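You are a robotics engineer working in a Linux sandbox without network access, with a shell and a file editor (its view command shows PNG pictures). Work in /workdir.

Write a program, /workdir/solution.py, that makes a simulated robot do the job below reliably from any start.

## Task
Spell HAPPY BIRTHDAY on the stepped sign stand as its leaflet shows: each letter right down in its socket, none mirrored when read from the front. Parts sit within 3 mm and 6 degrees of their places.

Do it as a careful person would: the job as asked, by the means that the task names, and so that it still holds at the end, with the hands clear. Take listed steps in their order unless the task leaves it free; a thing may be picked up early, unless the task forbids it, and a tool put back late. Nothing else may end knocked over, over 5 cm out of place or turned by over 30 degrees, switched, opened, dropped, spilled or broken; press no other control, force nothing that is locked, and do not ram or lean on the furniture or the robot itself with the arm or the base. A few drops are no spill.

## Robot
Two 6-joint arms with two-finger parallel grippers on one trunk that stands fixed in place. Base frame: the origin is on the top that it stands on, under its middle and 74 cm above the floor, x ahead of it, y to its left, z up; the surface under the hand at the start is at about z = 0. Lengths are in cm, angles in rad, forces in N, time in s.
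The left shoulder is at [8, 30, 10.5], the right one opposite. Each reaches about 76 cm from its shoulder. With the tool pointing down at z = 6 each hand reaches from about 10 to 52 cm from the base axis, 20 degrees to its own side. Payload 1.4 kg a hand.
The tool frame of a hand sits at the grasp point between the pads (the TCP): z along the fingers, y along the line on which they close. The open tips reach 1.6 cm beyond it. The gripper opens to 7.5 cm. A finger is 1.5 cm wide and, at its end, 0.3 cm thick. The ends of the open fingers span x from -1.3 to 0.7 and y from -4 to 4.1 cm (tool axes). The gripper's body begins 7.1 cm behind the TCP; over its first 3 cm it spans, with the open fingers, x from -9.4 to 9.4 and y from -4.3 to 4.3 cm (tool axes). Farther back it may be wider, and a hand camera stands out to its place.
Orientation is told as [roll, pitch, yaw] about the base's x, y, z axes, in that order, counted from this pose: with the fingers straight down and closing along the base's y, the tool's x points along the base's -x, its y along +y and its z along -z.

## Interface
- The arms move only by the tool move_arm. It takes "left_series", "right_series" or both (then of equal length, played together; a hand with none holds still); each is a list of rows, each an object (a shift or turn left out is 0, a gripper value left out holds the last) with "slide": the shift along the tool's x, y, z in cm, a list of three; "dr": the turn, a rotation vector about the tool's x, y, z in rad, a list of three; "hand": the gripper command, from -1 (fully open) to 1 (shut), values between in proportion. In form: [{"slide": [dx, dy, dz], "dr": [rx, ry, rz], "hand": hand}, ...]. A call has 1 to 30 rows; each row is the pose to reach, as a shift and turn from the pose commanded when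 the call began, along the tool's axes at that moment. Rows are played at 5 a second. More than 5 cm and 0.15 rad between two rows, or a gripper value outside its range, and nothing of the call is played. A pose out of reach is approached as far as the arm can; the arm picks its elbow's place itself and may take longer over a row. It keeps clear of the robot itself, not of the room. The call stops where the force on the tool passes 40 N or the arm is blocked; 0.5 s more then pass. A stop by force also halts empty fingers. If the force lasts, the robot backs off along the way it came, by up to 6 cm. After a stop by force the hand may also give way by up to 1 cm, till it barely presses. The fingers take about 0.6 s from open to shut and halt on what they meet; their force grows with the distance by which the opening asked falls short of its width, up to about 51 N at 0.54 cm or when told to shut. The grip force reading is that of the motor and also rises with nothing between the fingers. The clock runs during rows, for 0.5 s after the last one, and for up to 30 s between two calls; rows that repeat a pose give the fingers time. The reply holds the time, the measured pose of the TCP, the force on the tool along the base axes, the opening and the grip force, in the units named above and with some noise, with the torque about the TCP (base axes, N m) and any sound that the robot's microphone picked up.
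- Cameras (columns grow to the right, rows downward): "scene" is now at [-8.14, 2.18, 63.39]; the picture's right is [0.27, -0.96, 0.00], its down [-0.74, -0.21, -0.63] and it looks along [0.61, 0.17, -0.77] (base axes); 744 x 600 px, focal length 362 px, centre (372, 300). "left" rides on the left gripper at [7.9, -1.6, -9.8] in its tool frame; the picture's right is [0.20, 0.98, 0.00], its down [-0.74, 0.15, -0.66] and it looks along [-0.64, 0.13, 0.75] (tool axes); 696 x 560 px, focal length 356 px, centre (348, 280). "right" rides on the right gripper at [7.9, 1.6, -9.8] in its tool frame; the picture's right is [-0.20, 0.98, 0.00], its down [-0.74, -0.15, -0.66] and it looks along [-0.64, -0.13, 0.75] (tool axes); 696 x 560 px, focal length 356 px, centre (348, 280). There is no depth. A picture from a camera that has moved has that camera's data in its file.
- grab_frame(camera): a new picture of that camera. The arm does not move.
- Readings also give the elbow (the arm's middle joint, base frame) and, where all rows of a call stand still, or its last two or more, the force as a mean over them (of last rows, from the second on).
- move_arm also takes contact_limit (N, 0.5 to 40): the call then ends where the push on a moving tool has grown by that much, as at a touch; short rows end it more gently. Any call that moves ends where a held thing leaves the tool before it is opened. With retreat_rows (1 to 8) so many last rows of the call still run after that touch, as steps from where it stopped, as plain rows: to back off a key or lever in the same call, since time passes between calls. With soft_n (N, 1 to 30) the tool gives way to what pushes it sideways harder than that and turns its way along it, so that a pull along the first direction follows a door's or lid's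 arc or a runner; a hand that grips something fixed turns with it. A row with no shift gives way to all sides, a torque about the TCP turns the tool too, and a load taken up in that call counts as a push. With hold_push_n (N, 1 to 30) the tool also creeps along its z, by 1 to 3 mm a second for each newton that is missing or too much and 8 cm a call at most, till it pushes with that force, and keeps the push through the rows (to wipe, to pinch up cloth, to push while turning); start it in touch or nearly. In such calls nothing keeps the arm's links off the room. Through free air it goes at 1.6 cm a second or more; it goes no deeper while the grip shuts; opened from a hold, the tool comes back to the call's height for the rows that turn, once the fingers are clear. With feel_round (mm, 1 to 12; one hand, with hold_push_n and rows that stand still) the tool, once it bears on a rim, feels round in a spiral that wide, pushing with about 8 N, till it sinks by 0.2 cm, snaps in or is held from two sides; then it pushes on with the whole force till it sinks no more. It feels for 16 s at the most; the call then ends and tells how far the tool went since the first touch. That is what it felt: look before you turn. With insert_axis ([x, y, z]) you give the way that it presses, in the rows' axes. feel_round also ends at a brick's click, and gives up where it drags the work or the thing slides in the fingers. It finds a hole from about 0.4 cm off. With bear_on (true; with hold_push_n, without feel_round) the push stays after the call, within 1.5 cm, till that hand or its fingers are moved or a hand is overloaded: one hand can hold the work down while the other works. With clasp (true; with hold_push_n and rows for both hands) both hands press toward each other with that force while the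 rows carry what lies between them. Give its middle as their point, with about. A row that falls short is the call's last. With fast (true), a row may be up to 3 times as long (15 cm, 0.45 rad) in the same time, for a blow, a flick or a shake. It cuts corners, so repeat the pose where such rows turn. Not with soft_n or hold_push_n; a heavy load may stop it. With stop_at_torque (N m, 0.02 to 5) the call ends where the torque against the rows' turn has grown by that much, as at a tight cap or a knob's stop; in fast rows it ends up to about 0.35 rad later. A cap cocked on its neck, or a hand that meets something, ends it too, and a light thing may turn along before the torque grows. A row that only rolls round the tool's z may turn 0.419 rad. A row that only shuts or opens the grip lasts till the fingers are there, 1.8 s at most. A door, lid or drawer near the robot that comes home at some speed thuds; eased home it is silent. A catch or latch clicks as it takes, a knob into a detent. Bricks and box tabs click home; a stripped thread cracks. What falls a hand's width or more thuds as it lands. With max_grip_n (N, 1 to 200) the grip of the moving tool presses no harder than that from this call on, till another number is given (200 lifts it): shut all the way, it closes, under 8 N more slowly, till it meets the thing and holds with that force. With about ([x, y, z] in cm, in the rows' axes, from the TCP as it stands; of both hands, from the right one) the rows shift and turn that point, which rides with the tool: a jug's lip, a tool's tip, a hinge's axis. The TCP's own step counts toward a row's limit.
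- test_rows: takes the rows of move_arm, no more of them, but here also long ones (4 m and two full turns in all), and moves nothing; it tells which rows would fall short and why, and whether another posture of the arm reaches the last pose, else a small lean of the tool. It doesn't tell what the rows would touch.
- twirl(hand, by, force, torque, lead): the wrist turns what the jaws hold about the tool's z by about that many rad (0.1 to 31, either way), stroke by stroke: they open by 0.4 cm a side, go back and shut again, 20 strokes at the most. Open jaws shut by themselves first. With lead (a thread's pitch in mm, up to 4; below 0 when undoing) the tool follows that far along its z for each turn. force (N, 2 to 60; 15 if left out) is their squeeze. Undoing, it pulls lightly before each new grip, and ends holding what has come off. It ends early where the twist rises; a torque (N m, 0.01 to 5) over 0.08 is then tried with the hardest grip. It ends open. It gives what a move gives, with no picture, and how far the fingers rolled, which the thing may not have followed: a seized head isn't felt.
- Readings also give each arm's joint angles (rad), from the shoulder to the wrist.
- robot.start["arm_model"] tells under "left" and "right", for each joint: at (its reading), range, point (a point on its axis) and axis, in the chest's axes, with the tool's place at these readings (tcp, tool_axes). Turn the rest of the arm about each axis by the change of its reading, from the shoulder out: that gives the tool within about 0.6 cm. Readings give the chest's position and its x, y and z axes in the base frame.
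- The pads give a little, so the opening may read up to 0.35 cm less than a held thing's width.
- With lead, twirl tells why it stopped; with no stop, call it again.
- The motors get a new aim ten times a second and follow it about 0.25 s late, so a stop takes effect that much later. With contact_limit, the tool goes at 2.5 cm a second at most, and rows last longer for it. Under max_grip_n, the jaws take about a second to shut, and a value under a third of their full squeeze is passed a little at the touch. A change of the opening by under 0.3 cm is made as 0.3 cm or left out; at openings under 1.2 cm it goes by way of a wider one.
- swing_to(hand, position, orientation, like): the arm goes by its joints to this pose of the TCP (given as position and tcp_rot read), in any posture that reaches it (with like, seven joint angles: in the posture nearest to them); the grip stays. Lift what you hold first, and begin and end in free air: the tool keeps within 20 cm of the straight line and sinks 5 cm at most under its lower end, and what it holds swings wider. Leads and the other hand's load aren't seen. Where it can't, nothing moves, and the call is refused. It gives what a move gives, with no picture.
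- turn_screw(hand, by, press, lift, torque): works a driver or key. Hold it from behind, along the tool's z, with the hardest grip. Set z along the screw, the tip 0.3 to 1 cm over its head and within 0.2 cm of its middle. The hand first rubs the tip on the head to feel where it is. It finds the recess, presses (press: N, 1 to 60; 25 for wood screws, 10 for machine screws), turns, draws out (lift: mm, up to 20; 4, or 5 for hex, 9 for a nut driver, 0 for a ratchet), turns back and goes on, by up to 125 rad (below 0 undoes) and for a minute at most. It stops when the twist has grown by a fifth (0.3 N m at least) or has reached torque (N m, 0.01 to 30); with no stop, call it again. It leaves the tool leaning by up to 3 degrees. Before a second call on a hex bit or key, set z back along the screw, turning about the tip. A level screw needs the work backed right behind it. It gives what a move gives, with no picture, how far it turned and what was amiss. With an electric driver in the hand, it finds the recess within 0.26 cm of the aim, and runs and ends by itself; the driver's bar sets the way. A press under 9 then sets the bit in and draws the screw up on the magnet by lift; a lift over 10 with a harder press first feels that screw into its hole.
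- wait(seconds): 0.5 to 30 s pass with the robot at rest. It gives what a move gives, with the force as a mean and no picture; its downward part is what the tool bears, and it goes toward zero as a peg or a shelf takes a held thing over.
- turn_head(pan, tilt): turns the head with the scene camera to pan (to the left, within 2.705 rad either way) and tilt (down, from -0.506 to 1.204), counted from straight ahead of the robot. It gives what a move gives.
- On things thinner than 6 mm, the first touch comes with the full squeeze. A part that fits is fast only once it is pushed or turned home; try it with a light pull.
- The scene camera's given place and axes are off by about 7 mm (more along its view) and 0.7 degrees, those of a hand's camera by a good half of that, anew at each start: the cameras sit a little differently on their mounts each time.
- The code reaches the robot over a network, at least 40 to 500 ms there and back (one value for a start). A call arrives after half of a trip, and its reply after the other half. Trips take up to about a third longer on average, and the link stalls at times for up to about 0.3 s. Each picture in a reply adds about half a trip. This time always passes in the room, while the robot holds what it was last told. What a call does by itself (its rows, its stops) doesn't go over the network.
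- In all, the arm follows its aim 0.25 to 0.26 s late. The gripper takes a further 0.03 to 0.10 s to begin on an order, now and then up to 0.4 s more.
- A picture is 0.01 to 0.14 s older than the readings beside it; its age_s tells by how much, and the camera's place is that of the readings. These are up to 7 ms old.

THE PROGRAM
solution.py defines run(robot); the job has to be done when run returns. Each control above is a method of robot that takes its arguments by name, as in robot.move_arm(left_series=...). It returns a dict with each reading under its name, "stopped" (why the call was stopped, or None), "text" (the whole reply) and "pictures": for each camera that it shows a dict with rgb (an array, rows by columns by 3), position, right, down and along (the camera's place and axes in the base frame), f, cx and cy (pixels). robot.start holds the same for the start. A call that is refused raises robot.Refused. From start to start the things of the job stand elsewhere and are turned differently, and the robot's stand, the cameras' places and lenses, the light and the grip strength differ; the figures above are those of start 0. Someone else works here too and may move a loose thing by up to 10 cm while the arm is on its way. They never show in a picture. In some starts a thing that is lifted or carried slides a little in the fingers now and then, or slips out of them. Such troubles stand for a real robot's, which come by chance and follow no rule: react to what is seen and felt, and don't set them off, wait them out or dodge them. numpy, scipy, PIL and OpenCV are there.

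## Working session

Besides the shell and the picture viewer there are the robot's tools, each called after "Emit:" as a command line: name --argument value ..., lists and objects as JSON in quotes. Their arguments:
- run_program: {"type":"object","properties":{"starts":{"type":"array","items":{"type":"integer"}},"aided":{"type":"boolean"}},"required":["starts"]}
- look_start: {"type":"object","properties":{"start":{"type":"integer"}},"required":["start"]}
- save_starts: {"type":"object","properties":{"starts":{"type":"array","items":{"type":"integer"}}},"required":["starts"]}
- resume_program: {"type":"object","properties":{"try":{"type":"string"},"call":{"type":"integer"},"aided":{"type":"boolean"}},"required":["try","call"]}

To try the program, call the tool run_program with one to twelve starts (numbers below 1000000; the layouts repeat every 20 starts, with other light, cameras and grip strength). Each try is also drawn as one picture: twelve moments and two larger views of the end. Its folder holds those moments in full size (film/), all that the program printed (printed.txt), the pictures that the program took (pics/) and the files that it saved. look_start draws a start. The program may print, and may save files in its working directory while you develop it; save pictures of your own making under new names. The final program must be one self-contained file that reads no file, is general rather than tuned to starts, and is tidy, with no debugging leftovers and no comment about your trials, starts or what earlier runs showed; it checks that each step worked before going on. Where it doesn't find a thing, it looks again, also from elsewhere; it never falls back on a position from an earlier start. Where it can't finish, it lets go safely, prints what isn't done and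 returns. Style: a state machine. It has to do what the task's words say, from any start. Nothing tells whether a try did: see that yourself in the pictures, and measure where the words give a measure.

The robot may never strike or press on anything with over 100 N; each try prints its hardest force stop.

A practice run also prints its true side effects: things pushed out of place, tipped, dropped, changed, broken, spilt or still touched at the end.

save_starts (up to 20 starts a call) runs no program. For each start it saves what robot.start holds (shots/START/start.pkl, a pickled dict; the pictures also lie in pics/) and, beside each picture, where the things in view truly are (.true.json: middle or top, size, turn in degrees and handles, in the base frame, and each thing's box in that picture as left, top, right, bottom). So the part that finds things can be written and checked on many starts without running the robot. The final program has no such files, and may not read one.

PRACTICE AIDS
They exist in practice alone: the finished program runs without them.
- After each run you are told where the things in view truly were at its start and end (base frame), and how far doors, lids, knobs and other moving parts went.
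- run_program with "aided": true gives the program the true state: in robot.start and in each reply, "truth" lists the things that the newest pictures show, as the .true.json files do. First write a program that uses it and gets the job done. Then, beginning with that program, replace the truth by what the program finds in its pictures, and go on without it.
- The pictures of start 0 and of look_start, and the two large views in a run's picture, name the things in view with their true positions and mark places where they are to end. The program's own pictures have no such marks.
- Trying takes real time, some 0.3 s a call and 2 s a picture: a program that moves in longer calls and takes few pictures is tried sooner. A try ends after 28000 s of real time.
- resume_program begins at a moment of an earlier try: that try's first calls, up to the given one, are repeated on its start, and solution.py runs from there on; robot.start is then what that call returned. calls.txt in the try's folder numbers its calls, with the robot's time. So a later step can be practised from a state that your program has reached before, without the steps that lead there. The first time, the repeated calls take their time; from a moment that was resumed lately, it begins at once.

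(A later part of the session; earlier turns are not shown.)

Emit:
run_program --starts '[300,301,302,303,304,305,306,307,308,309]'

```text
start 300: the program ran to its end; ended at 1020 s after 574 calls; force stops 0; side effects: none; picture: runs/029_start300/film.png
truly, at the start (base frame, cm): birthday sign stand middle [36.2, 15.6, 3.4], turned -86.0 degrees; capital h sign letter middle [25.8, 3.9, 2.5], turned -49.0 degrees; capital p sign letter middle [43.0, -8.8, 2.5], turned -146.0 degrees; capital p sign letter middle [41.5, 43.3, 2.5], turned -62.0 degrees; capital y sign letter middle [24.9, 13.1, 2.5], turned 49.0 degrees; capital b sign letter middle [21.2, -3.9, 2.5], turned -109.0 degrees; capital i sign letter middle [37.1, 37.5, 2.5], turned 133.0 degrees; capital r sign letter middle [20.3, 19.8, 2.5], turned -48.0 degrees; capital t sign letter middle [19.2, 10.5, 2.5], turned -107.0 degrees; capital h sign letter middle [33.7, -7.6, 2.5], turned -57.0 degrees; capital d sign letter middle [24.6, 30.0, 2.5], turned -78.0 degrees; capital a sign letter middle [25.1, -13.0, 2.5], turned -163.0 degrees; capital y sign letter middle [32.2, 45.2, 2.5], turned -52.0 degrees; screen panel middle [42.0, -27.0, 2.0], turned -90.0 degrees; eraser bar middle [33.0, -27.0, 2.8], turned 0.0 degrees; parts rest middle [35.0, -27.0, 1.0], turned -90.0 degrees
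truly, at the end (base frame, cm): birthday sign stand middle [42.1, 14.5, 3.4], turned -83.0 degrees; capital h sign letter middle [44.4, 22.8, 8.5], turned -83.0 degrees; capital a sign letter middle [44.9, 18.8, 8.5], turned -83.0 degrees; capital p sign letter middle [45.9, 10.9, 8.5], turned -83.0 degrees; capital p sign letter middle [45.4, 14.8, 8.5], turned -83.0 degrees; capital y sign letter middle [46.4, 6.9, 8.5], turned -83.0 degrees; capital b sign letter middle [38.0, 28.1, 3.9], turned -83.0 degrees; capital i sign letter middle [38.5, 24.1, 3.9], turned -83.0 degrees; capital r sign letter middle [38.9, 20.2, 3.9], turned -83.0 degrees; capital t sign letter middle [39.4, 16.2, 3.9], turned -83.0 degrees; capital h sign letter middle [39.9, 12.2, 3.9], turned -83.0 degrees; capital d sign letter middle [40.4, 8.2, 3.9], turned -83.0 degrees; capital a sign letter middle [40.9, 4.3, 3.9], turned -83.0 degrees; capital y sign letter middle [41.3, 0.3, 3.9], turned 97.0 degrees
HAPPY BIRTHDAY stands on the sign.
calls 574 pictures 93 cpu 78

start 301: the program ran to its end; ended at 1054 s after 591 calls; force stops 0; side effects: none; picture: runs/029_start301/film.png
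truly, at the start (base frame, cm): birthday sign stand middle [39.1, 15.8, 3.4], turned -92.0 degrees; capital h sign letter middle [13.4, 12.4, 2.5], turned -125.0 degrees; capital p sign letter middle [39.2, -5.2, 2.5], turned -147.0 degrees; capital p sign letter middle [45.6, 40.2, 2.5], turned -63.0 degrees; capital y sign letter middle [21.9, 19.8, 2.5], turned -129.0 degrees; capital b sign letter middle [31.4, -5.9, 2.5], turned -100.0 degrees; capital i sign letter middle [34.7, 38.1, 2.5], turned 118.0 degrees; capital r sign letter middle [27.7, 17.9, 2.5], turned -91.0 degrees; capital t sign letter middle [19.1, 12.2, 2.5], turned -150.0 degrees; capital h sign letter middle [35.3, -17.1, 2.5], turned -83.0 degrees; capital d sign letter middle [14.8, 27.1, 2.5], turned 77.0 degrees; capital a sign letter middle [27.1, -13.9, 2.5], turned 134.0 degrees; capital y sign letter middle [46.5, 47.1, 2.5], turned 31.0 degrees; screen panel middle [42.0, -27.0, 2.0], turned -90.0 degrees; eraser bar middle [33.0, -27.0, 2.8], turned 0.0 degrees; parts rest middle [35.0, -27.0, 1.0], turned -90.0 degrees
truly, at the end (base frame, cm): birthday sign stand middle [39.1, 15.9, 3.4], turned -92.0 degrees; capital h sign letter middle [42.7, 23.7, 8.5], turned -92.0 degrees; capital a sign letter middle [42.5, 19.7, 8.5], turned -92.0 degrees; capital p sign letter middle [42.2, 11.7, 8.5], turned -92.0 degrees; capital p sign letter middle [42.4, 15.8, 8.5], turned -92.0 degrees; capital y sign letter middle [36.1, 2.0, 3.9], turned -93.0 degrees; capital b sign letter middle [37.1, 29.9, 3.9], turned -92.0 degrees; capital i sign letter middle [37.0, 25.9, 3.9], turned 88.0 degrees; capital r sign letter middle [36.8, 21.9, 3.9], turned -92.0 degrees; capital t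 sign letter middle [36.6, 17.9, 3.9], turned -92.0 degrees; capital h sign letter middle [36.5, 14.0, 3.9], turned -92.0 degrees; capital d sign letter middle [36.3, 10.0, 3.9], turned -92.0 degrees; capital a sign letter middle [36.2, 5.9, 3.9], turned -93.0 degrees; capital y sign letter middle [42.1, 7.7, 8.5], turned -92.0 degrees
HAPPY BIRTHDAY stands on the sign.
calls 591 pictures 92 cpu 80

start 302: the program ran to its end; ended at 1230 s after 590 calls; force stops 0; side effects: none; picture: runs/029_start302/film.png
truly, at the start (base frame, cm): birthday sign stand middle [42.7, 17.5, 3.4], turned -98.0 degrees; capital h sign letter middle [28.8, -4.8, 2.5], turned -80.0 degrees; capital a sign letter middle [20.1, 41.2, 2.5], turned 63.0 degrees; capital p sign letter middle [46.3, -5.4, 2.5], turned -170.0 degrees; capital p sign letter middle [47.1, 39.1, 2.5], turned -142.0 degrees; capital y sign letter middle [26.0, 19.2, 2.5], turned 32.0 degrees; capital b sign letter middle [38.8, -3.9, 2.5], turned -85.0 degrees; capital i sign letter middle [29.4, 29.2, 2.5], turned 139.0 degrees; capital r sign letter middle [29.7, 14.5, 2.5], turned -7.0 degrees; capital t sign letter middle [29.3, 3.9, 2.5], turned -102.0 degrees; capital h sign letter middle [52.6, -16.5, 2.5], turned -63.0 degrees; capital d sign letter middle [39.6, 44.1, 2.5], turned 79.0 degrees; capital a sign letter middle [39.9, -10.0, 2.5], turned 143.0 degrees; capital y sign letter middle [38.8, 50.3, 2.5], turned 30.0 degrees; eraser bar middle [38.0, -27.0, 2.8], turned 0.0 degrees; parts rest middle [40.0, -27.0, 1.0], turned -90.0 degrees
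truly, at the end (base frame, cm): birthday sign stand middle [44.8, 15.3, 3.4], turned -101.0 degrees; capital h sign letter middle [49.5, 22.6, 8.5], turned 79.0 degrees; capital a sign letter middle [48.8, 18.7, 8.5], turned -101.0 degrees; capital p sign letter middle [47.3, 10.8, 8.5], turned -101.0 degrees; capital p sign letter middle [48.0, 14.7, 8.5], turned -101.0 degrees; capital y sign letter middle [46.5, 6.9, 8.5], turned -100.0 degrees; capital b sign letter middle [44.9, 29.5, 3.9], turned -100.0 degrees; capital i sign letter middle [44.2, 25.6, 3.9], turned -101.0 degrees; capital r sign letter middle [43.5, 21.7, 3.9], turned -101.0 degrees; capital t sign letter middle [42.7, 17.8, 3.9], turned 79.0 degrees; capital h sign letter middle [42.0, 13.8, 3.9], turned 79.0 degrees; capital d sign letter middle [41.2, 9.9, 3.9], turned -100.0 degrees; capital a sign letter middle [40.5, 6.0, 3.9], turned -101.0 degrees; capital y sign letter middle [39.7, 2.0, 3.9], turned -101.0 degrees
HAPPY BIRTHDAY stands on the sign.
calls 590 pictures 97 cpu 84

start 303: the program ran to its end; ended at 994 s after 598 calls; force stops 0; side effects: none; picture: runs/029_start303/film.png
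truly, at the start (base frame, cm): birthday sign stand middle [38.9, 6.9, 3.4], turned -87.0 degrees; capital h sign letter middle [21.4, -14.6, 2.5], turned -94.0 degrees; capital a sign letter middle [17.1, 22.4, 2.5], turned 81.0 degrees; capital p sign letter middle [37.3, -20.6, 2.5], turned 174.0 degrees; capital p sign letter middle [41.8, 29.1, 2.5], turned -50.0 degrees; capital y sign letter middle [25.8, 20.0, 2.5], turned -14.0 degrees; capital b sign letter middle [36.8, -15.3, 2.5], turned -94.0 degrees; capital i sign letter middle [35.2, 30.8, 2.5], turned -179.0 degrees; capital r sign letter middle [27.0, 11.2, 2.5], turned -45.0 degrees; capital t sign letter middle [26.1, -1.8, 2.5], turned -149.0 degrees; capital h sign letter middle [43.9, -24.4, 2.5], turned -45.0 degrees; capital d sign letter middle [19.5, 15.7, 2.5], turned 129.0 degrees; capital a sign letter middle [31.3, -16.9, 2.5], turned -81.0 degrees; capital y sign letter middle [35.1, 39.1, 2.5], turned 89.0 degrees; screen panel middle [42.0, -37.0, 2.0], turned -90.0 degrees; eraser bar middle [33.0, -37.0, 2.8], turned 0.0 degrees
truly, at the end (base frame, cm): birthday sign stand middle [37.2, 9.4, 3.4], turned -87.0 degrees; capital h sign letter middle [40.0, 17.6, 8.5], turned -86.0 degrees; capital a sign letter middle [40.2, 13.6, 8.5], turned 93.0 degrees; capital p sign letter middle [40.7, 5.6, 8.5], turned -87.0 degrees; capital p sign letter middle [40.5, 9.6, 8.5], turned -87.0 degrees; capital y sign letter middle [35.5, -4.7, 3.9], turned -87.0 degrees; capital b sign letter middle [33.9, 23.2, 3.9], turned -86.0 degrees; capital i sign letter middle [34.1, 19.2, 3.9], turned 94.0 degrees; capital r sign letter middle [34.4, 15.3, 3.9], turned -87.0 degrees; capital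 t sign letter middle [34.6, 11.3, 3.9], turned -87.0 degrees; capital h sign letter middle [34.8, 7.3, 3.9], turned 93.0 degrees; capital d sign letter middle [35.0, 3.3, 3.9], turned -86.0 degrees; capital a sign letter middle [35.2, -0.7, 3.9], turned -87.0 degrees; capital y sign letter middle [40.9, 1.6, 8.5], turned -87.0 degrees
HAPPY BIRTHDAY stands on the sign.
calls 598 pictures 101 cpu 79

start 304: the program ran to its end; ended at 1204 s after 597 calls; force stops 0; side effects: none; picture: runs/029_start304/film.png
truly, at the start (base frame, cm): birthday sign stand middle [35.7, 12.4, 3.4], turned -86.0 degrees; capital h sign letter middle [14.3, -0.2, 2.5], turned -85.0 degrees; capital a sign letter middle [17.0, 33.1, 2.5], turned 101.0 degrees; capital p sign letter middle [40.4, -7.9, 2.5], turned 171.0 degrees; capital p sign letter middle [44.0, 37.3, 2.5], turned -79.0 degrees; capital y sign letter middle [12.8, 11.2, 2.5], turned 47.0 degrees; capital b sign letter middle [32.9, -12.9, 2.5], turned -116.0 degrees; capital i sign letter middle [29.2, 32.7, 2.5], turned 109.0 degrees; capital r sign letter middle [25.5, 21.6, 2.5], turned -4.0 degrees; capital t sign letter middle [24.8, 2.5, 2.5], turned -137.0 degrees; capital h sign letter middle [18.7, -7.3, 2.5], turned -45.0 degrees; capital d sign letter middle [16.4, 23.8, 2.5], turned 78.0 degrees; capital a sign letter middle [11.6, -13.6, 2.5], turned -158.0 degrees; capital y sign letter middle [33.0, 41.1, 2.5], turned -79.0 degrees; screen panel middle [37.0, -32.0, 2.0], turned -90.0 degrees; parts rest middle [30.0, -32.0, 1.0], turned -90.0 degrees
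truly, at the end (base frame, cm): birthday sign stand middle [35.7, 12.4, 3.4], turned -86.0 degrees; capital h sign letter middle [33.3, 10.3, 3.9], turned -86.0 degrees; capital a sign letter middle [33.8, 2.3, 3.9], turned 94.0 degrees; capital p sign letter middle [38.9, 12.6, 8.5], turned -87.0 degrees; capital p sign letter middle [39.2, 8.6, 8.5], turned -86.0 degrees; capital y sign letter middle [34.0, -1.7, 3.9], turned 94.0 degrees; capital b sign letter middle [32.3, 26.2, 3.9], turned -86.0 degrees; capital i sign letter middle [32.6, 22.2, 3.9], turned 94.0 degrees; capital r sign letter middle [32.8, 18.2, 3.9], turned -86.0 degrees; capital t sign letter middle [33.1, 14.3, 3.9], turned 94.0 degrees; capital h sign letter middle [38.4, 20.6, 8.5], turned -86.0 degrees; capital d sign letter middle [33.5, 6.3, 3.9], turned -86.0 degrees; capital a sign letter middle [38.7, 16.7, 8.5], turned -86.0 degrees; capital y sign letter middle [39.4, 4.7, 8.5], turned 94.0 degrees; drawing board case middle [25.7, -54.0, 1.0], turned -90.0 degrees
HAPPY BIRTHDAY stands on the sign.
calls 597 pictures 97 cpu 79

start 305: the program ran to its end; ended at 1838 s after 789 calls; force stops 0; side effects: none; picture: runs/029_start305/film.png
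truly, at the start (base frame, cm): birthday sign stand middle [35.3, 16.1, 3.4], turned -88.0 degrees; capital h sign letter middle [25.1, 6.5, 2.5], turned -81.0 degrees; capital p sign letter middle [42.9, -4.2, 2.5], turned -152.0 degrees; capital p sign letter middle [43.5, 37.3, 2.5], turned -69.0 degrees; capital y sign letter middle [24.3, 28.4, 2.5], turned 116.0 degrees; capital b sign letter middle [36.0, -4.0, 2.5], turned -4.0 degrees; capital i sign letter middle [32.9, 36.5, 2.5], turned 121.0 degrees; capital r sign letter middle [23.9, 16.9, 2.5], turned -48.0 degrees; capital t sign letter middle [19.3, 8.0, 2.5], turned -95.0 degrees; capital h sign letter middle [23.0, -2.8, 2.5], turned 179.0 degrees; capital d sign letter middle [23.1, 35.2, 2.5], turned 134.0 degrees; capital a sign letter middle [24.2, -11.5, 2.5], turned 145.0 degrees; capital y sign letter middle [36.6, 47.3, 2.5], turned -48.0 degrees; screen panel middle [42.0, -27.0, 2.0], turned -90.0 degrees; eraser bar middle [33.0, -27.0, 2.8], turned 0.0 degrees; parts rest middle [35.0, -27.0, 1.0], turned -90.0 degrees
truly, at the end (base frame, cm): birthday sign stand middle [33.8, 16.2, 3.4], turned -95.0 degrees; capital h sign letter middle [37.8, 23.8, 8.5], turned -95.0 degrees; capital a sign letter middle [14.2, 39.6, 2.5], turned 59.0 degrees; capital p sign letter middle [36.8, 9.2, 7.7], turned -95.0 degrees; capital p sign letter middle [37.1, 15.9, 8.5], turned -95.0 degrees; capital y sign letter middle [16.2, 14.4, 2.5], turned -153.0 degrees; capital b sign letter middle [36.0, -4.0, 2.5], turned -4.0 degrees; capital i sign letter middle [32.9, 36.5, 2.5], turned 121.0 degrees; capital r sign letter middle [23.9, 16.9, 2.5], turned -48.0 degrees; capital t sign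 letter middle [19.3, 8.0, 2.5], turned -95.0 degrees; capital h sign letter middle [23.0, -2.8, 2.5], turned 179.0 degrees; capital d sign letter middle [23.1, 35.2, 2.5], turned 134.0 degrees; capital a sign letter middle [37.4, 19.9, 8.5], turned 85.0 degrees; capital y sign letter middle [22.5, 45.7, 2.5], turned -120.0 degrees; drawing board case middle [30.7, -49.0, 1.0], turned -90.0 degrees
Not done. Not in their sockets: Y (place 5), B (place 6), I (place 7), R (place 8), T (place 9), H (place 10), D (place 11), A (place 12), Y (place 13)
calls 789 pictures 102 cpu 80

start 306: the program ran to its end; ended at 1050 s after 579 calls; force stops 0; side effects: none; picture: runs/029_start306/film.png
truly, at the start (base frame, cm): birthday sign stand middle [45.3, 10.4, 3.4], turned -86.0 degrees; capital h sign letter middle [24.5, 2.1, 2.5], turned -112.0 degrees; capital a sign letter middle [31.5, 43.1, 2.5], turned 5.0 degrees; capital p sign letter middle [35.0, -3.0, 2.5], turned -3.0 degrees; capital p sign letter middle [43.6, 36.3, 2.5], turned -38.0 degrees; capital y sign letter middle [34.3, 25.8, 2.5], turned -17.0 degrees; capital b sign letter middle [38.8, -10.3, 2.5], turned -142.0 degrees; capital i sign letter middle [39.0, 33.5, 2.5], turned 98.0 degrees; capital r sign letter middle [33.4, 4.2, 2.5], turned -45.0 degrees; capital t sign letter middle [22.7, 12.1, 2.5], turned -91.0 degrees; capital h sign letter middle [53.0, -20.6, 2.5], turned -111.0 degrees; capital d sign letter middle [26.4, 30.6, 2.5], turned 50.0 degrees; capital a sign letter middle [41.6, -18.6, 2.5], turned -136.0 degrees; capital y sign letter middle [37.4, 41.4, 2.5], turned -61.0 degrees; eraser bar middle [38.0, -32.0, 2.8], turned 0.0 degrees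; parts rest middle [40.0, -32.0, 1.0], turned -90.0 degrees
truly, at the end (base frame, cm): birthday sign stand middle [45.3, 10.4, 3.4], turned -86.0 degrees; capital h sign letter middle [48.0, 18.6, 8.5], turned -86.0 degrees; capital a sign letter middle [48.3, 14.6, 8.5], turned -86.0 degrees; capital p sign letter middle [48.8, 6.7, 8.5], turned -86.0 degrees; capital p sign letter middle [48.6, 10.6, 8.5], turned -86.0 degrees; capital y sign letter middle [49.0, 2.6, 8.5], turned -86.0 degrees; capital b sign letter middle [41.9, 24.2, 3.9], turned -86.0 degrees; capital i sign letter middle [42.1, 20.2, 3.9], turned 94.0 degrees; capital r sign letter middle [42.4, 16.3, 3.9], turned -86.0 degrees; capital t sign letter middle [42.7, 12.2, 3.9], turned -87.0 degrees; capital h sign letter middle [42.9, 8.2, 3.9], turned -86.0 degrees; capital d sign letter middle [43.1, 4.2, 3.9], turned -86.0 degrees; capital a sign letter middle [43.4, 0.3, 3.9], turned -87.0 degrees; capital y sign letter middle [43.6, -3.7, 3.9], turned -86.0 degrees
HAPPY BIRTHDAY stands on the sign.
calls 579 pictures 92 cpu 70

start 307: the program ran to its end; ended at 999 s after 569 calls; force stops 0; side effects: none; picture: runs/029_start307/film.png
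truly, at the start (base frame, cm): birthday sign stand middle [44.2, 15.1, 3.4], turned -89.0 degrees; capital h sign letter middle [23.5, 2.4, 2.5], turned -107.0 degrees; capital a sign letter middle [21.6, 40.9, 2.5], turned 87.0 degrees; capital p sign letter middle [51.4, -5.8, 2.5], turned -124.0 degrees; capital p sign letter middle [46.8, 38.2, 2.5], turned -70.0 degrees; capital y sign letter middle [22.8, 17.1, 2.5], turned 11.0 degrees; capital b sign letter middle [39.1, -6.6, 2.5], turned -105.0 degrees; capital i sign letter middle [35.6, 36.4, 2.5], turned 90.0 degrees; capital r sign letter middle [34.5, 17.7, 2.5], turned 125.0 degrees; capital t sign letter middle [23.2, 12.2, 2.5], turned -135.0 degrees; capital h sign letter middle [34.3, -1.3, 2.5], turned -113.0 degrees; capital d sign letter middle [40.0, 44.0, 2.5], turned 19.0 degrees; capital a sign letter middle [41.5, -17.4, 2.5], turned 179.0 degrees; capital y sign letter middle [51.5, 51.3, 2.5], turned 64.0 degrees; eraser bar middle [38.0, -27.0, 2.8], turned 0.0 degrees; parts rest middle [40.0, -27.0, 1.0], turned -90.0 degrees
truly, at the end (base frame, cm): birthday sign stand middle [44.2, 15.1, 3.4], turned -89.0 degrees; capital h sign letter middle [41.8, 13.1, 3.9], turned -89.0 degrees; capital a sign letter middle [47.4, 19.2, 8.5], turned -89.0 degrees; capital p sign letter middle [47.6, 11.2, 8.5], turned -89.0 degrees; capital p sign letter middle [47.5, 15.2, 8.5], turned -89.0 degrees; capital y sign letter middle [47.7, 7.2, 8.5], turned -89.0 degrees; capital b sign letter middle [41.4, 29.0, 3.9], turned -88.0 degrees; capital i sign letter middle [41.5, 25.1, 3.9], turned 91.0 degrees; capital r sign letter middle [41.6, 21.1, 3.9], turned -89.0 degrees; capital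 t sign letter middle [41.7, 17.1, 3.9], turned -89.0 degrees; capital h sign letter middle [47.4, 23.2, 8.5], turned -89.0 degrees; capital d sign letter middle [41.9, 9.1, 3.9], turned -88.0 degrees; capital a sign letter middle [42.0, 5.1, 3.9], turned -89.0 degrees; capital y sign letter middle [42.0, 1.0, 3.9], turned -89.0 degrees
HAPPY BIRTHDAY stands on the sign.
calls 569 pictures 92 cpu 76

start 308: the program ran to its end; ended at 923 s after 565 calls; force stops 0; side effects: none; picture: runs/029_start308/film.png
truly, at the start (base frame, cm): birthday sign stand middle [43.3, 20.3, 3.4], turned -95.0 degrees; capital h sign letter middle [33.1, 4.6, 2.5], turned -68.0 degrees; capital p sign letter middle [46.9, -5.1, 2.5], turned 12.0 degrees; capital p sign letter middle [49.7, 44.8, 2.5], turned -29.0 degrees; capital y sign letter middle [32.6, 29.2, 2.5], turned -25.0 degrees; capital b sign letter middle [41.0, -2.4, 2.5], turned -129.0 degrees; capital i sign letter middle [39.4, 40.5, 2.5], turned 95.0 degrees; capital r sign letter middle [28.2, 23.3, 2.5], turned 138.0 degrees; capital t sign letter middle [30.2, 13.9, 2.5], turned -130.0 degrees; capital h sign letter middle [37.4, -10.6, 2.5], turned -111.0 degrees; capital d sign letter middle [29.1, 35.9, 2.5], turned 79.0 degrees; capital a sign letter middle [24.5, -5.9, 2.5], turned -172.0 degrees; capital y sign letter middle [42.0, 52.2, 2.5], turned -29.0 degrees; eraser bar middle [38.0, -22.0, 2.8], turned 0.0 degrees; parts rest middle [40.0, -22.0, 1.0], turned -90.0 degrees; screen panel middle [47.0, -22.0, 2.0], turned -90.0 degrees
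truly, at the end (base frame, cm): birthday sign stand middle [43.3, 20.3, 3.4], turned -95.0 degrees; capital h sign letter middle [47.2, 28.0, 8.5], turned 85.0 degrees; capital a sign letter middle [46.9, 24.0, 8.5], turned -94.0 degrees; capital p sign letter middle [46.3, 16.0, 8.5], turned -94.0 degrees; capital p sign letter middle [46.5, 20.0, 8.5], turned -95.0 degrees; capital y sign letter middle [45.9, 12.0, 8.5], turned -95.0 degrees; capital b sign letter middle [41.9, 34.5, 3.9], turned -95.0 degrees; capital i sign letter middle [41.6, 30.5, 3.9], turned 85.0 degrees; capital r sign letter middle [41.3, 26.5, 3.9], turned -95.0 degrees; capital t sign letter middle [41.0, 22.5, 3.9], turned -95.0 degrees; capital h sign letter middle [40.6, 18.5, 3.9], turned -94.0 degrees; capital d sign letter middle [40.3, 14.5, 3.9], turned -95.0 degrees; capital a sign letter middle [40.0, 10.5, 3.9], turned -95.0 degrees; capital y sign letter middle [39.6, 6.5, 3.9], turned -94.0 degrees
HAPPY BIRTHDAY stands on the sign.
calls 565 pictures 92 cpu 82

start 309: the program ran to its end; ended at 1287 s after 695 calls; force stops 0; side effects: none; picture: runs/029_start309/film.png
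truly, at the start (base frame, cm): birthday sign stand middle [43.0, 24.0, 3.4], turned -96.0 degrees; capital h sign letter middle [27.4, 8.4, 2.5], turned -68.0 degrees; capital a sign letter middle [23.2, 36.5, 2.5], turned 90.0 degrees; capital p sign letter middle [49.3, -3.4, 2.5], turned -147.0 degrees; capital p sign letter middle [48.4, 46.2, 2.5], turned -71.0 degrees; capital y sign letter middle [25.5, 29.5, 2.5], turned 6.0 degrees; capital b sign letter middle [41.2, 0.8, 2.5], turned -128.0 degrees; capital i sign letter middle [38.3, 46.7, 2.5], turned 127.0 degrees; capital r sign letter middle [32.2, 24.9, 2.5], turned 57.0 degrees; capital t sign letter middle [29.3, 18.2, 2.5], turned -150.0 degrees; capital h sign letter middle [44.1, -8.0, 2.5], turned -64.0 degrees; capital d sign letter middle [30.6, 31.3, 2.5], turned 70.0 degrees; capital a sign letter middle [33.4, -5.7, 2.5], turned 166.0 degrees; capital y sign letter middle [51.2, 51.4, 2.5], turned -37.0 degrees; eraser bar middle [38.0, -22.0, 2.8], turned 0.0 degrees; parts rest middle [40.0, -22.0, 1.0], turned -90.0 degrees
truly, at the end (base frame, cm): birthday sign stand middle [43.0, 24.0, 3.4], turned -96.0 degrees; capital h sign letter middle [47.0, 31.7, 8.5], turned 84.0 degrees; capital a sign letter middle [46.6, 27.6, 8.5], turned -96.0 degrees; capital p sign letter middle [45.9, 19.7, 8.5], turned -96.0 degrees; capital p sign letter middle [46.3, 23.7, 8.5], turned -96.0 degrees; capital y sign letter middle [39.1, 10.3, 3.9], turned -96.0 degrees; capital b sign letter middle [41.8, 38.2, 3.9], turned -96.0 degrees; capital i sign letter middle [41.5, 34.2, 3.9], turned 85.0 degrees; capital r sign letter middle [41.1, 30.2, 3.9], turned -96.0 degrees; capital t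 sign letter middle [40.7, 26.2, 3.9], turned -96.0 degrees; capital h sign letter middle [40.3, 22.3, 3.9], turned 85.0 degrees; capital d sign letter middle [39.9, 18.2, 3.9], turned -96.0 degrees; capital a sign letter middle [39.5, 14.3, 3.9], turned -96.0 degrees; capital y sign letter middle [45.5, 15.7, 8.5], turned -95.0 degrees
HAPPY BIRTHDAY stands on the sign.
calls 695 pictures 109 cpu 81
```

```bash
cd /workdir; grep -nE "STOP|halted|moved in|MOVED|FAILED|gone|not shown|changed|divert|search|calibration|examine|no way|errand|push|locate|seat " runs/029_start305/notes.txt | cut -c1-230 | head -120
```

```text
1:[7] locate 578 0.917 [-264.041   16.074    0.895    0.005   -0.012   -1.528]
21:[66] calibration 16 16 1.532
37:[67] gone R [21.935 14.784  2.631] 0.034 16.414
38:[67] gone P [41.009 -6.086  2.538] 0.0 28.198
39:[67] gone T [17.372  5.951  2.516] 0.263 28.271
42:[67] search [] 13 0 0
43:[67] errand 0 H left 10 0 0.002 0.461
47:[71] pick: changed True (np.float64(4.053877068485129), np.float64(0.014575323748985748))
48:[71] errand 0 H left 10 0 0.002 0.461
51:[74] gone B [33.597 -2.114  2.584] 0.162 28.989
57:[85] gone R [21.602 18.911  2.528] 0.259 29.124
61:[91]   push (0, 0) [0. 0.] [-0.029  0.004] 1.043 [-0.025  0.086] -0.009 [-0.025  0.086] -0.009 [ 2.8 -1.   6.7]
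63:[95]   seat 0 H [0.85, 0.66, 0.85] [ 0.039  0.009  0.078  0.001 -0.011  0.007]
65:[98] search [] 12 0 0
66:[98] errand 1 A left 10 1 0.402 0.982
78:[123]   push (0, 0) [-0.013  0.043] [-0.023  0.04 ] 1.077 [0.009 0.102] -0.008 [0.009 0.102] -0.008 [ 2.2 -0.5  7.4]
80:[127]   seat 1 A [0.75, 0.67, 0.75] [-0.008 -0.046  0.041 -0.009 -0.003  0.01 ]
81:[127] errand 2 P left 3 2 0.402 0.39
90:[155]   push (0, 0) [0.    0.086] [-0.028  0.041] 0.877 [0.01 0.1 ] -0.045 [0.01 0.1 ] -0.045 [ 1.7 -1.2  7.5]
92:[159]   seat 2 P [0.88, 0.89, 0.59] [-0.062 -0.023  0.13   0.     0.009  0.009]
93:[159] errand 3 P right 12 3 0.208 0.427
97:[167] pick: changed True (np.float64(4.265667679681952), np.float64(0.04042818005149842))
98:[167] errand 3 P right 12 3 0.208 0.427
109:[196]   push (0, 0) [0. 0.] [-0.007  0.062] 1.127 [-0.018  0.022] -0.056 [-0.018  0.022] -0.056 [3.  3.4 5.4]
111:[200]   seat 3 P [0.93, 0.88, 0.48] [-0.003 -0.038  0.073 -0.005  0.004  0.01 ]
112:[200] errand 4 Y left 3 4 0.402 0.981
116:[206] gone I [30.503 39.109  2.477] 0.0 20.161
117:[206] gone A [11.623 42.124  2.462] 0.235 32.694
118:[206] gone D [20.657 37.603  2.472] 0.0 27.329
120:[206] pick: changed True (np.float64(4.294480026377108), np.float64(0.008216970966666437))
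125:[211] search [] 10 1 0
126:[211] errand 4 Y left 3 4 0.402 0.981
134:[229] gone P [42.738  6.868  2.533] 0.0 24.789
137:[245]   push (0, 0) [0.005 0.093] [0.017 0.253] 4.842 [0.053 0.235] 4.266 [0.053 0.235] 4.266 [-3.5  3.6 30.1]
140:[256]   push (-0.2, 0) [-0.195  0.093] [-0.042  0.581] 4.864 [0.064 0.691] 4.258 [0.064 0.691] 4.258 [-4.2  3.3 28.4]
143:[267]   push (0.2, 0) [0.205 0.093] [0.603 1.064] 4.898 [1.152 2.959] 3.945 [1.152 2.959] 3.945 [ 1.   3.3 17.7]
146:[269] moved in insert
147:[274] locate 368 0.785 [ 0.042 -0.047  0.131  0.011 -0.005 -0.005]
149:[278]   hold 36 51 106 [-0.248  0.041 -0.016  0.006  0.066 -0.001] MOVED
153:[294]   push (0, 0) [0.005 0.093] [0.317 0.562] 2.113 [0.43  0.726] 1.957 [0.43  0.726] 1.957 [-1.7  0.7 20.9]
156:[305]   push (-0.2, 0) [-0.195  0.093] [0.262 0.69 ] 2.088 [0.243 0.747] 1.974 [0.243 0.747] 1.974 [-1.2  0.7 19.8]
159:[316]   push (0.2, 0) [0.205 0.093] [0.411 0.624] 2.104 [0.489 0.695] 1.967 [0.489 0.695] 1.967 [ 0.5  0.  21.3]
162:[327]   push (0, 0.2) [0.005 0.293] [0.243 0.637] 2.027 [0.274 0.706] 1.885 [0.274 0.706] 1.885 [-0.7 -0.5 20.3]
165:[338]   push (0, -0.2) [ 0.005 -0.107] [0.301 0.253] 2.096 [0.388 0.343] 1.944 [0.388 0.343] 1.944 [ 0.6 -0.2 20.8]
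168:[349]   push (-0.3, 0.2) [-0.295  0.293] [0.01  0.573] 2.098 [0.024 0.748] 1.966 [0.024 0.748] 1.966 [-0.6  0.2 19.5]
171:[360]   push (0.3, -0.2) [ 0.305 -0.107] [0.46 0.44] 2.096 [0.622 0.468] 1.949 [0.622 0.468] 1.949 [ 0.   1.4 21.2]
174:[371]   push (-0.3, -0.2) [-0.295 -0.107] [0.188 0.366] 2.054 [0.246 0.421] 1.899 [0.246 0.421] 1.899 [ 0.4  0.  19.4]
177:[382]   push (0.3, 0.2) [0.305 0.293] [0.473 0.482] 2.028 [0.603 0.543] 1.877 [0.603 0.543] 1.877 [-2.5  1.1 20.4]
178:[383]   FAILED
183:[401]   push (0, 0) [0.005 0.093] [0.177 0.423] 2.124 [0.357 0.583] 1.931 [0.357 0.583] 1.931 [-2.2  0.5 21.9]
186:[412]   push (-0.2, 0) [-0.195  0.093] [0.185 0.671] 2.105 [0.232 0.758] 1.98 [0.232 0.758] 1.98 [-1.7  0.2 20.4]
189:[423]   push (0.2, 0) [0.205 0.093] [0.437 0.621] 2.126 [0.457 0.647] 1.963 [0.457 0.647] 1.963 [-1.7  0.6 19.9]
192:[434]   push (0, 0.2) [0.005 0.293] [0.179 0.689] 2.099 [0.318 0.692] 1.912 [0.318 0.692] 1.912 [ 0.2  0.  19.7]
195:[445]   push (0, -0.2) [ 0.005 -0.107] [0.358 0.391] 2.054 [0.438 0.435] 1.925 [0.438 0.435] 1.925 [-1.1  2.1 18.8]
198:[456]   push (-0.3, 0.2) [-0.295  0.293] [0.026 0.551] 2.05 [0.066 0.594] 1.896 [0.066 0.594] 1.896 [-2.4 -0.4 20.4]
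201:[467]   push (0.3, -0.2) [ 0.305 -0.107] [0.432 0.209] 2.067 [0.513 0.228] 1.908 [0.513 0.228] 1.908 [-2.5  0.8 18.9]
204:[478]   push (-0.3, -0.2) [-0.295 -0.107] [-0.015  0.261] 2.043 [0.064 0.292] 1.875 [0.064 0.292] 1.875 [-0.9 -0.2 20.7]
207:[489]   push (0.3, 0.2) [0.305 0.293] [0.361 0.336] 2.054 [0.437 0.469] 1.894 [0.437 0.469] 1.894 [-1.8  0.4 21.8]
208:[490]   FAILED
209:[491] divert True
215:[506] search [] 9 0 0
216:[506] errand 4 Y left 10 4 0.402 0.986
225:[539]   push (0, 0) [0.005 0.093] [-0.057  0.292] 2.193 [0.04  0.338] 2.066 [0.04  0.338] 2.066 [-2.3  1.1 21.9]
228:[550]   push (-0.2, 0) [-0.195  0.093] [-0.04  0.48] 2.236 [0.036 0.502] 2.097 [0.036 0.502] 2.097 [-1.4  1.2 22.2]
231:[561]   push (0.2, 0) [0.205 0.093] [0.373 0.424] 2.222 [0.387 0.486] 2.104 [0.387 0.486] 2.104 [-1.4  0.8 22.2]
234:[572]   push (0, 0.2) [0.005 0.293] [0.269 0.663] 2.251 [0.336 0.685] 2.121 [0.336 0.685] 2.121 [-1.7  1.3 21.6]
237:[583]   push (0, -0.2) [ 0.005 -0.107] [0.429 0.446] 2.228 [0.418 0.422] 2.096 [0.418 0.422] 2.096 [ 0.6 -0.1 21.1]
240:[594]   push (-0.3, 0.2) [-0.295  0.293] [0.045 0.593] 2.19 [0.004 0.597] 2.048 [0.004 0.597] 2.048 [-0.9 -1.  21.4]
243:[605]   push (0.3, -0.2) [ 0.305 -0.107] [0.386 0.361] 2.204 [0.419 0.384] 2.099 [0.419 0.384] 2.099 [-1.2  0.6 21.3]
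246:[616]   push (-0.3, -0.2) [-0.295 -0.107] [0.12  0.387] 2.195 [0.136 0.386] 2.068 [0.136 0.386] 2.068 [-1.  -0.3 20.4]
249:[627]   push (0.3, 0.2) [0.305 0.293] [0.434 0.408] 2.169 [0.555 0.463] 2.069 [0.555 0.463] 2.069 [-0.1  1.1 22.1]
250:[628]   FAILED
255:[646]   push (0, 0) [0.005 0.093] [0.056 0.525] 2.253 [0.092 0.589] 2.094 [0.092 0.589] 2.094 [-1.1 -0.4 21.9]
258:[657]   push (-0.2, 0) [-0.195  0.093] [0.068 0.673] 2.249 [0.086 0.749] 2.13 [0.086 0.749] 2.13 [-0.6 -0.2 22.2]
261:[668]   push (0.2, 0) [0.205 0.093] [0.421 0.699] 2.196 [0.516 0.679] 2.065 [0.516 0.679] 2.065 [-2.2  1.9 20.7]
264:[679]   push (0, 0.2) [0.005 0.293] [0.314 0.785] 2.186 [0.31 0.77] 2.03 [0.31 0.77] 2.03 [-0.6 -0.5 21.6]
267:[690]   push (0, -0.2) [ 0.005 -0.107] [0.342 0.403] 2.167 [0.373 0.41 ] 2.036 [0.373 0.41 ] 2.036 [ 0.  -0.7 20.4]
270:[701]   push (-0.3, 0.2) [-0.295  0.293] [0.012 0.565] 2.157 [0.008 0.552] 1.993 [0.008 0.552] 1.993 [-1.9  0.4 20.3]
273:[712]   push (0.3, -0.2) [ 0.305 -0.107] [0.399 0.227] 2.193 [0.492 0.274] 2.042 [0.492 0.274] 2.042 [-1.4  0.9 21.3]
276:[723]   push (-0.3, -0.2) [-0.295 -0.107] [0.031 0.324] 2.156 [0.104 0.338] 2.012 [0.104 0.338] 2.012 [-1.2 -0.4 21.4]
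279:[734]   push (0.3, 0.2) [0.305 0.293] [0.458 0.368] 2.183 [0.544 0.451] 2.06 [0.544 0.451] 2.06 [-3.3  0.8 21.8]
280:[735]   FAILED
281:[736] divert True
286:[748] errand 4 Y right 11 4 0.056 0.986
290:[753] gone R [21.93  14.795  2.575] 0.314 24.918
291:[753] gone Y [20.634 43.811  2.604] 0.0 41.213
294:[753] pick: changed False (np.float64(3.971335245399207), np.float64(0.009170174494899225))
298:[760] gone D [21.29  33.123  2.521] 0.177 31.356
300:[760] search [] 10 0 1
301:[760] errand 4 Y right 11 4 0.056 0.986
305:[765] pick: changed False (np.float64(4.237544421666077), np.float64(0.048435871586618495))
306:[765] errand 4 Y left 11 4 0.456 0.986
310:[770] gone T [17.183  9.891  2.596] 0.11 17.817
313:[770] pick: changed True (np.float64(4.054802504536986), np.float64(0.004183371886455548))
314:[770] search [] 12 0 0
315:[770] errand 4 Y right 11 4 0.056 0.986
318:[775] gone B [33.803 -6.413  2.527] 0.134 34.964
319:[775] gone R [22.014 14.772  2.651] 0.027 25.421
320:[775] pick: changed False (np.float64(4.050892868782976), np.float64(0.003623317461633621))
321:[775] search [] 10 0 0
322:[775] errand 4 Y left 11 4 0.456 0.986
326:[780] gone T [17.142  9.892  2.582] 0.11 17.75
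328:[780] pick: changed True (np.float64(4.063524122520486), np.float64(0.004512503779782826))
330:[782] search [] 11 0 0
331:[782] errand 4 Y right 11 4 0.056 0.986
334:[786] gone R [22.017 14.762  2.661] 0.075 25.277
335:[786] pick: changed False (np.float64(4.091964312122124), np.float64(0.00504878525247041))
336:[786] search [] 10 0 0
337:[786] errand 4 Y left 11 4 0.456 0.986
```

View /workdir/runs/029_start305/film.png

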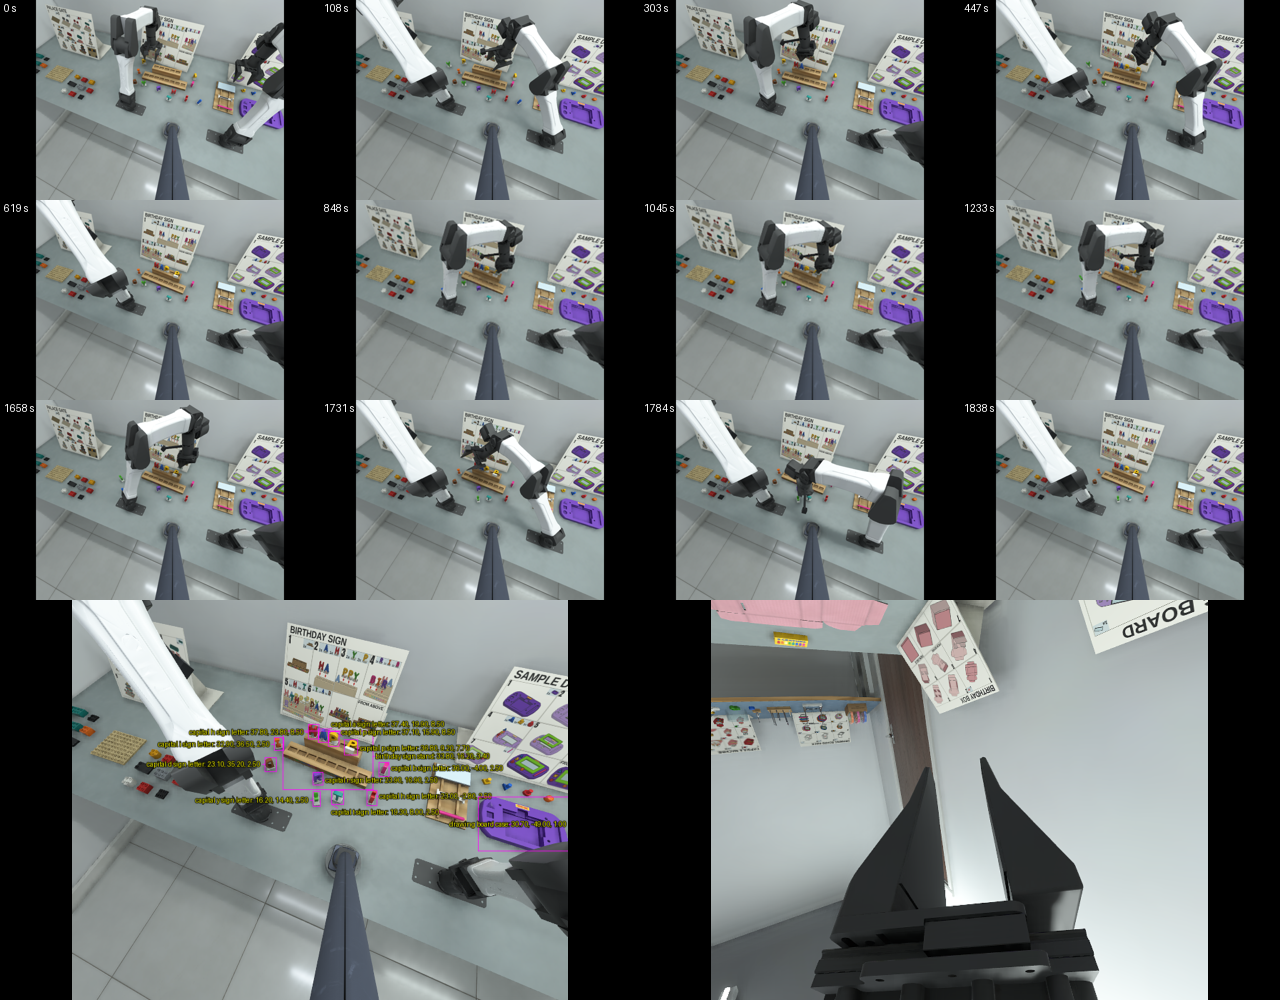

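```bash
cd /workdir/dev; cat t31.py; cat lg.py; sed -n 1,45p ../runs/029_start305/notes.txt | cut -c1-200; grep -h calibration ../runs/029*/notes.txt
```

```text
from t27 import *
def restore(L,l):
    arms=[Arm(types.SimpleNamespace(start=ST0),h) for h in SIDES]; room=Room(arms)
    for a in arms:
        a.posture=a.command=PARKED; m=[x for x in L if x['side']==a.side and x['n']<=l['n']][-1]
        a.set_errors(l['errors'] if l['side']==a.side else m['errors'])
    room.home=room.stand.pose=l['stand']; room.leaflet.pose=l['leaflet']; room.loose=[Letter(LETTERS[k],p,k,1,1,25) for k,p in l['loose']]
    room.seated={n:Letter(LETTERS[SEATS[n][0]],room.seat(n),SEATS[n][0],1,1,20) for n in l['seated']}
    return arms,room
if __name__=='__main__':
  for run in ('017_start109','017_start106'):
    L=loadlog(run); l=L[-1]; arms,room=restore(L,l); arm=arms[l['side']=='right']; kind=l['errand'][0]
    letter=Letter(LETTERS[kind],np.eye(4),kind); g=Grip(l['hold'],1.276,0)
    print(twist_between(l['errand'][2],l['hold']))
    S=list(room.spots(letter,[np.eye(4)],600)); print(len(S))
    print([len(arm.way_up(room.stand.pose@s@g.hold)) for s in S][:60])
    print(room.relay(letter,[(arm,g,0)],[np.eye(4)],least=-0.4))
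    print(arm.aim(room.stand.pose@l['errand'][3]@g.hold,-1),len(arm.way_up(room.stand.pose@l['errand'][3]@g.hold)))
  L=loadlog('017_start108'); l=L[-1]; arms,room=restore(L,l)
  for x in room.loose:
    if x.kind=='P': print(x.pose[:3,3],len(room.deliveries(x,3)),len(room.pickups(x,FACE_GRIPS+FOOT_GRIPS)))
  print(inverse(room.stand.pose)@room.leaflet.pose, [(x.kind,x.pose[:2,3]) for x in room.loose])
import pickle,glob,types,sys
from sol import *
import sol
from off import draw,crop,tpose
np.set_printoptions(precision=3,suppress=True,linewidth=200)
ST0=pickle.load(open('../shots/0/start.pkl','rb'))
def loadlog(run):
    L=pickle.load(open(glob.glob('../runs/%s/log.pkl'%run)[0],'rb')); return L
def viewof(l):
    a=Arm(types.SimpleNamespace(start=ST0),l['side']); a.set_errors(l['errors']); a.grey=l['grey']; a.opening=l['opening']
    pic=dict(l['pic']); pic['rgb']=cv2.imdecode(pic['rgb'],1)
    a.posture=l['posture']; v=a.make_view(pic,l['posture']); return a,v
def wire(im,view,body,col=(255,255,0),k=3):
    for s in body.shape.solids:
        if hasattr(s,'corners'):
            p=view.project(place(body.pose,s.corners)); h=cv2.convexHull(((p+0.5)*k).astype(np.int32)); cv2.polylines(im,[h],True,col,1,cv2.LINE_AA)
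def resid(l,v,S,pose,held,roi=(140,0,490,300),k=4,reach=5):
    im=cv2.imdecode(l['pic']['rgb'],1)[:,:,::-1]; x0,y0,x1,y1=roi
    c=cv2.resize(im[y0:y1,x0:x1],None,fx=k,fy=k,interpolation=cv2.INTER_CUBIC)
    P,uv,n,_=v.find_edges(Body(S,pose),held,reach,None); e=v.edge_errors(pose,np.eye(4),P,uv,n)[0]
    for q,ee,nn in zip(v.project(place(pose,P)),e,n):
        p=((q+0.5)-[x0,y0])*k-0.5; cv2.circle(c,tuple((p*16).astype(int)),20,(0,0,255),-1,cv2.LINE_AA,4); cv2.line(c,tuple((p*16).astype(int)),tuple(((p-ee*nn*20)*16).astype(int)),(255,0,0),1,cv2.LINE_AA,4)
    return c
[7] locate 578 0.917 [-264.041   16.074    0.895    0.005   -0.012   -1.528]
[8]   head 630 0.917 0.0
[11]   head 530 0.902 0.001
[14]   head 602 0.914 0.006
[18]   head 0 0.0 0.0
[18]   head found None
[21]   head 227 0.907 0.007
[27]   head 335 0.907 0.009
[30]   head 0 0.0 0.0
[30]   head found None
[33]   head 623 0.921 0.002
[36]   head 625 0.893 0.003
[42]   head 609 0.918 0.005
[45]   head 561 0.895 0.01
[48]   head 248 0.935 0.005
[51]   head 241 0.938 0.007
[54]   head 630 0.916 0.001
[58]   head 630 0.919 0.003
[61]   head 494 0.931 0.005
[66]   head 630 0.914 0.002
[66] calibration 16 16 1.532
[67] new P [40.833 -6.433  2.535] True 0.928 40.482
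[67] new P [41.683 35.025  2.554] True 0.939 36.201
[67] new Y [34.806 45.165  2.535] True 0.981 38.545
[67] new I [31.053 34.423  2.515] True 0.963 30.521
[67] new H [22.954  4.078  2.579] True 0.955 32.926
[67] new H [20.864 -5.312  2.546] True 0.938 41.225
[67] new A [ 21.987 -14.309   2.482] True 0.982 48.805
[67] new B [33.888 -6.573  2.535] True 0.915 40.354
[67] new R [21.87  14.627  2.654] True 0.992 26.087
[67] new T [17.181  5.616  2.593] True 0.997 34.109
[67] new Y [22.299 26.314  2.562] True 0.986 33.726
[67] new A [12.298 37.657  2.534] True 0.984 42.281
[67] new D [21.246 33.189  2.558] True 0.914 38.056
[67] new P [40.613 -2.26   2.543] True 0.969 29.057
[67] new H [20.885 -0.791  2.516] True 0.821 31.987
[67] gone R [21.935 14.784  2.631] 0.034 16.414
[67] gone P [41.009 -6.086  2.538] 0.0 28.198
[67] gone T [17.372  5.951  2.516] 0.263 28.271
[67] new R [21.494 18.805  2.469] True 0.99 41.888
[67] new T [17.159  9.957  2.513] True 0.998 29.443
[67] search [] 13 0 0
[67] errand 0 H left 10 0 0.002 0.461
[68]   head 624 0.918 0.003
[71]   stand 301 0.91 0.265
[66] calibration 16 16 1.916
[63] calibration 16 16 1.493
[87] calibration 16 16 0.974
[106] calibration 16 16 0.967
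[62] calibration 16 16 1.238
[66] calibration 16 16 1.532
[66] calibration 16 16 1.46
[64] calibration 16 16 1.067
[62] calibration 16 16 1.945
[124] calibration 16 16 1.288
```

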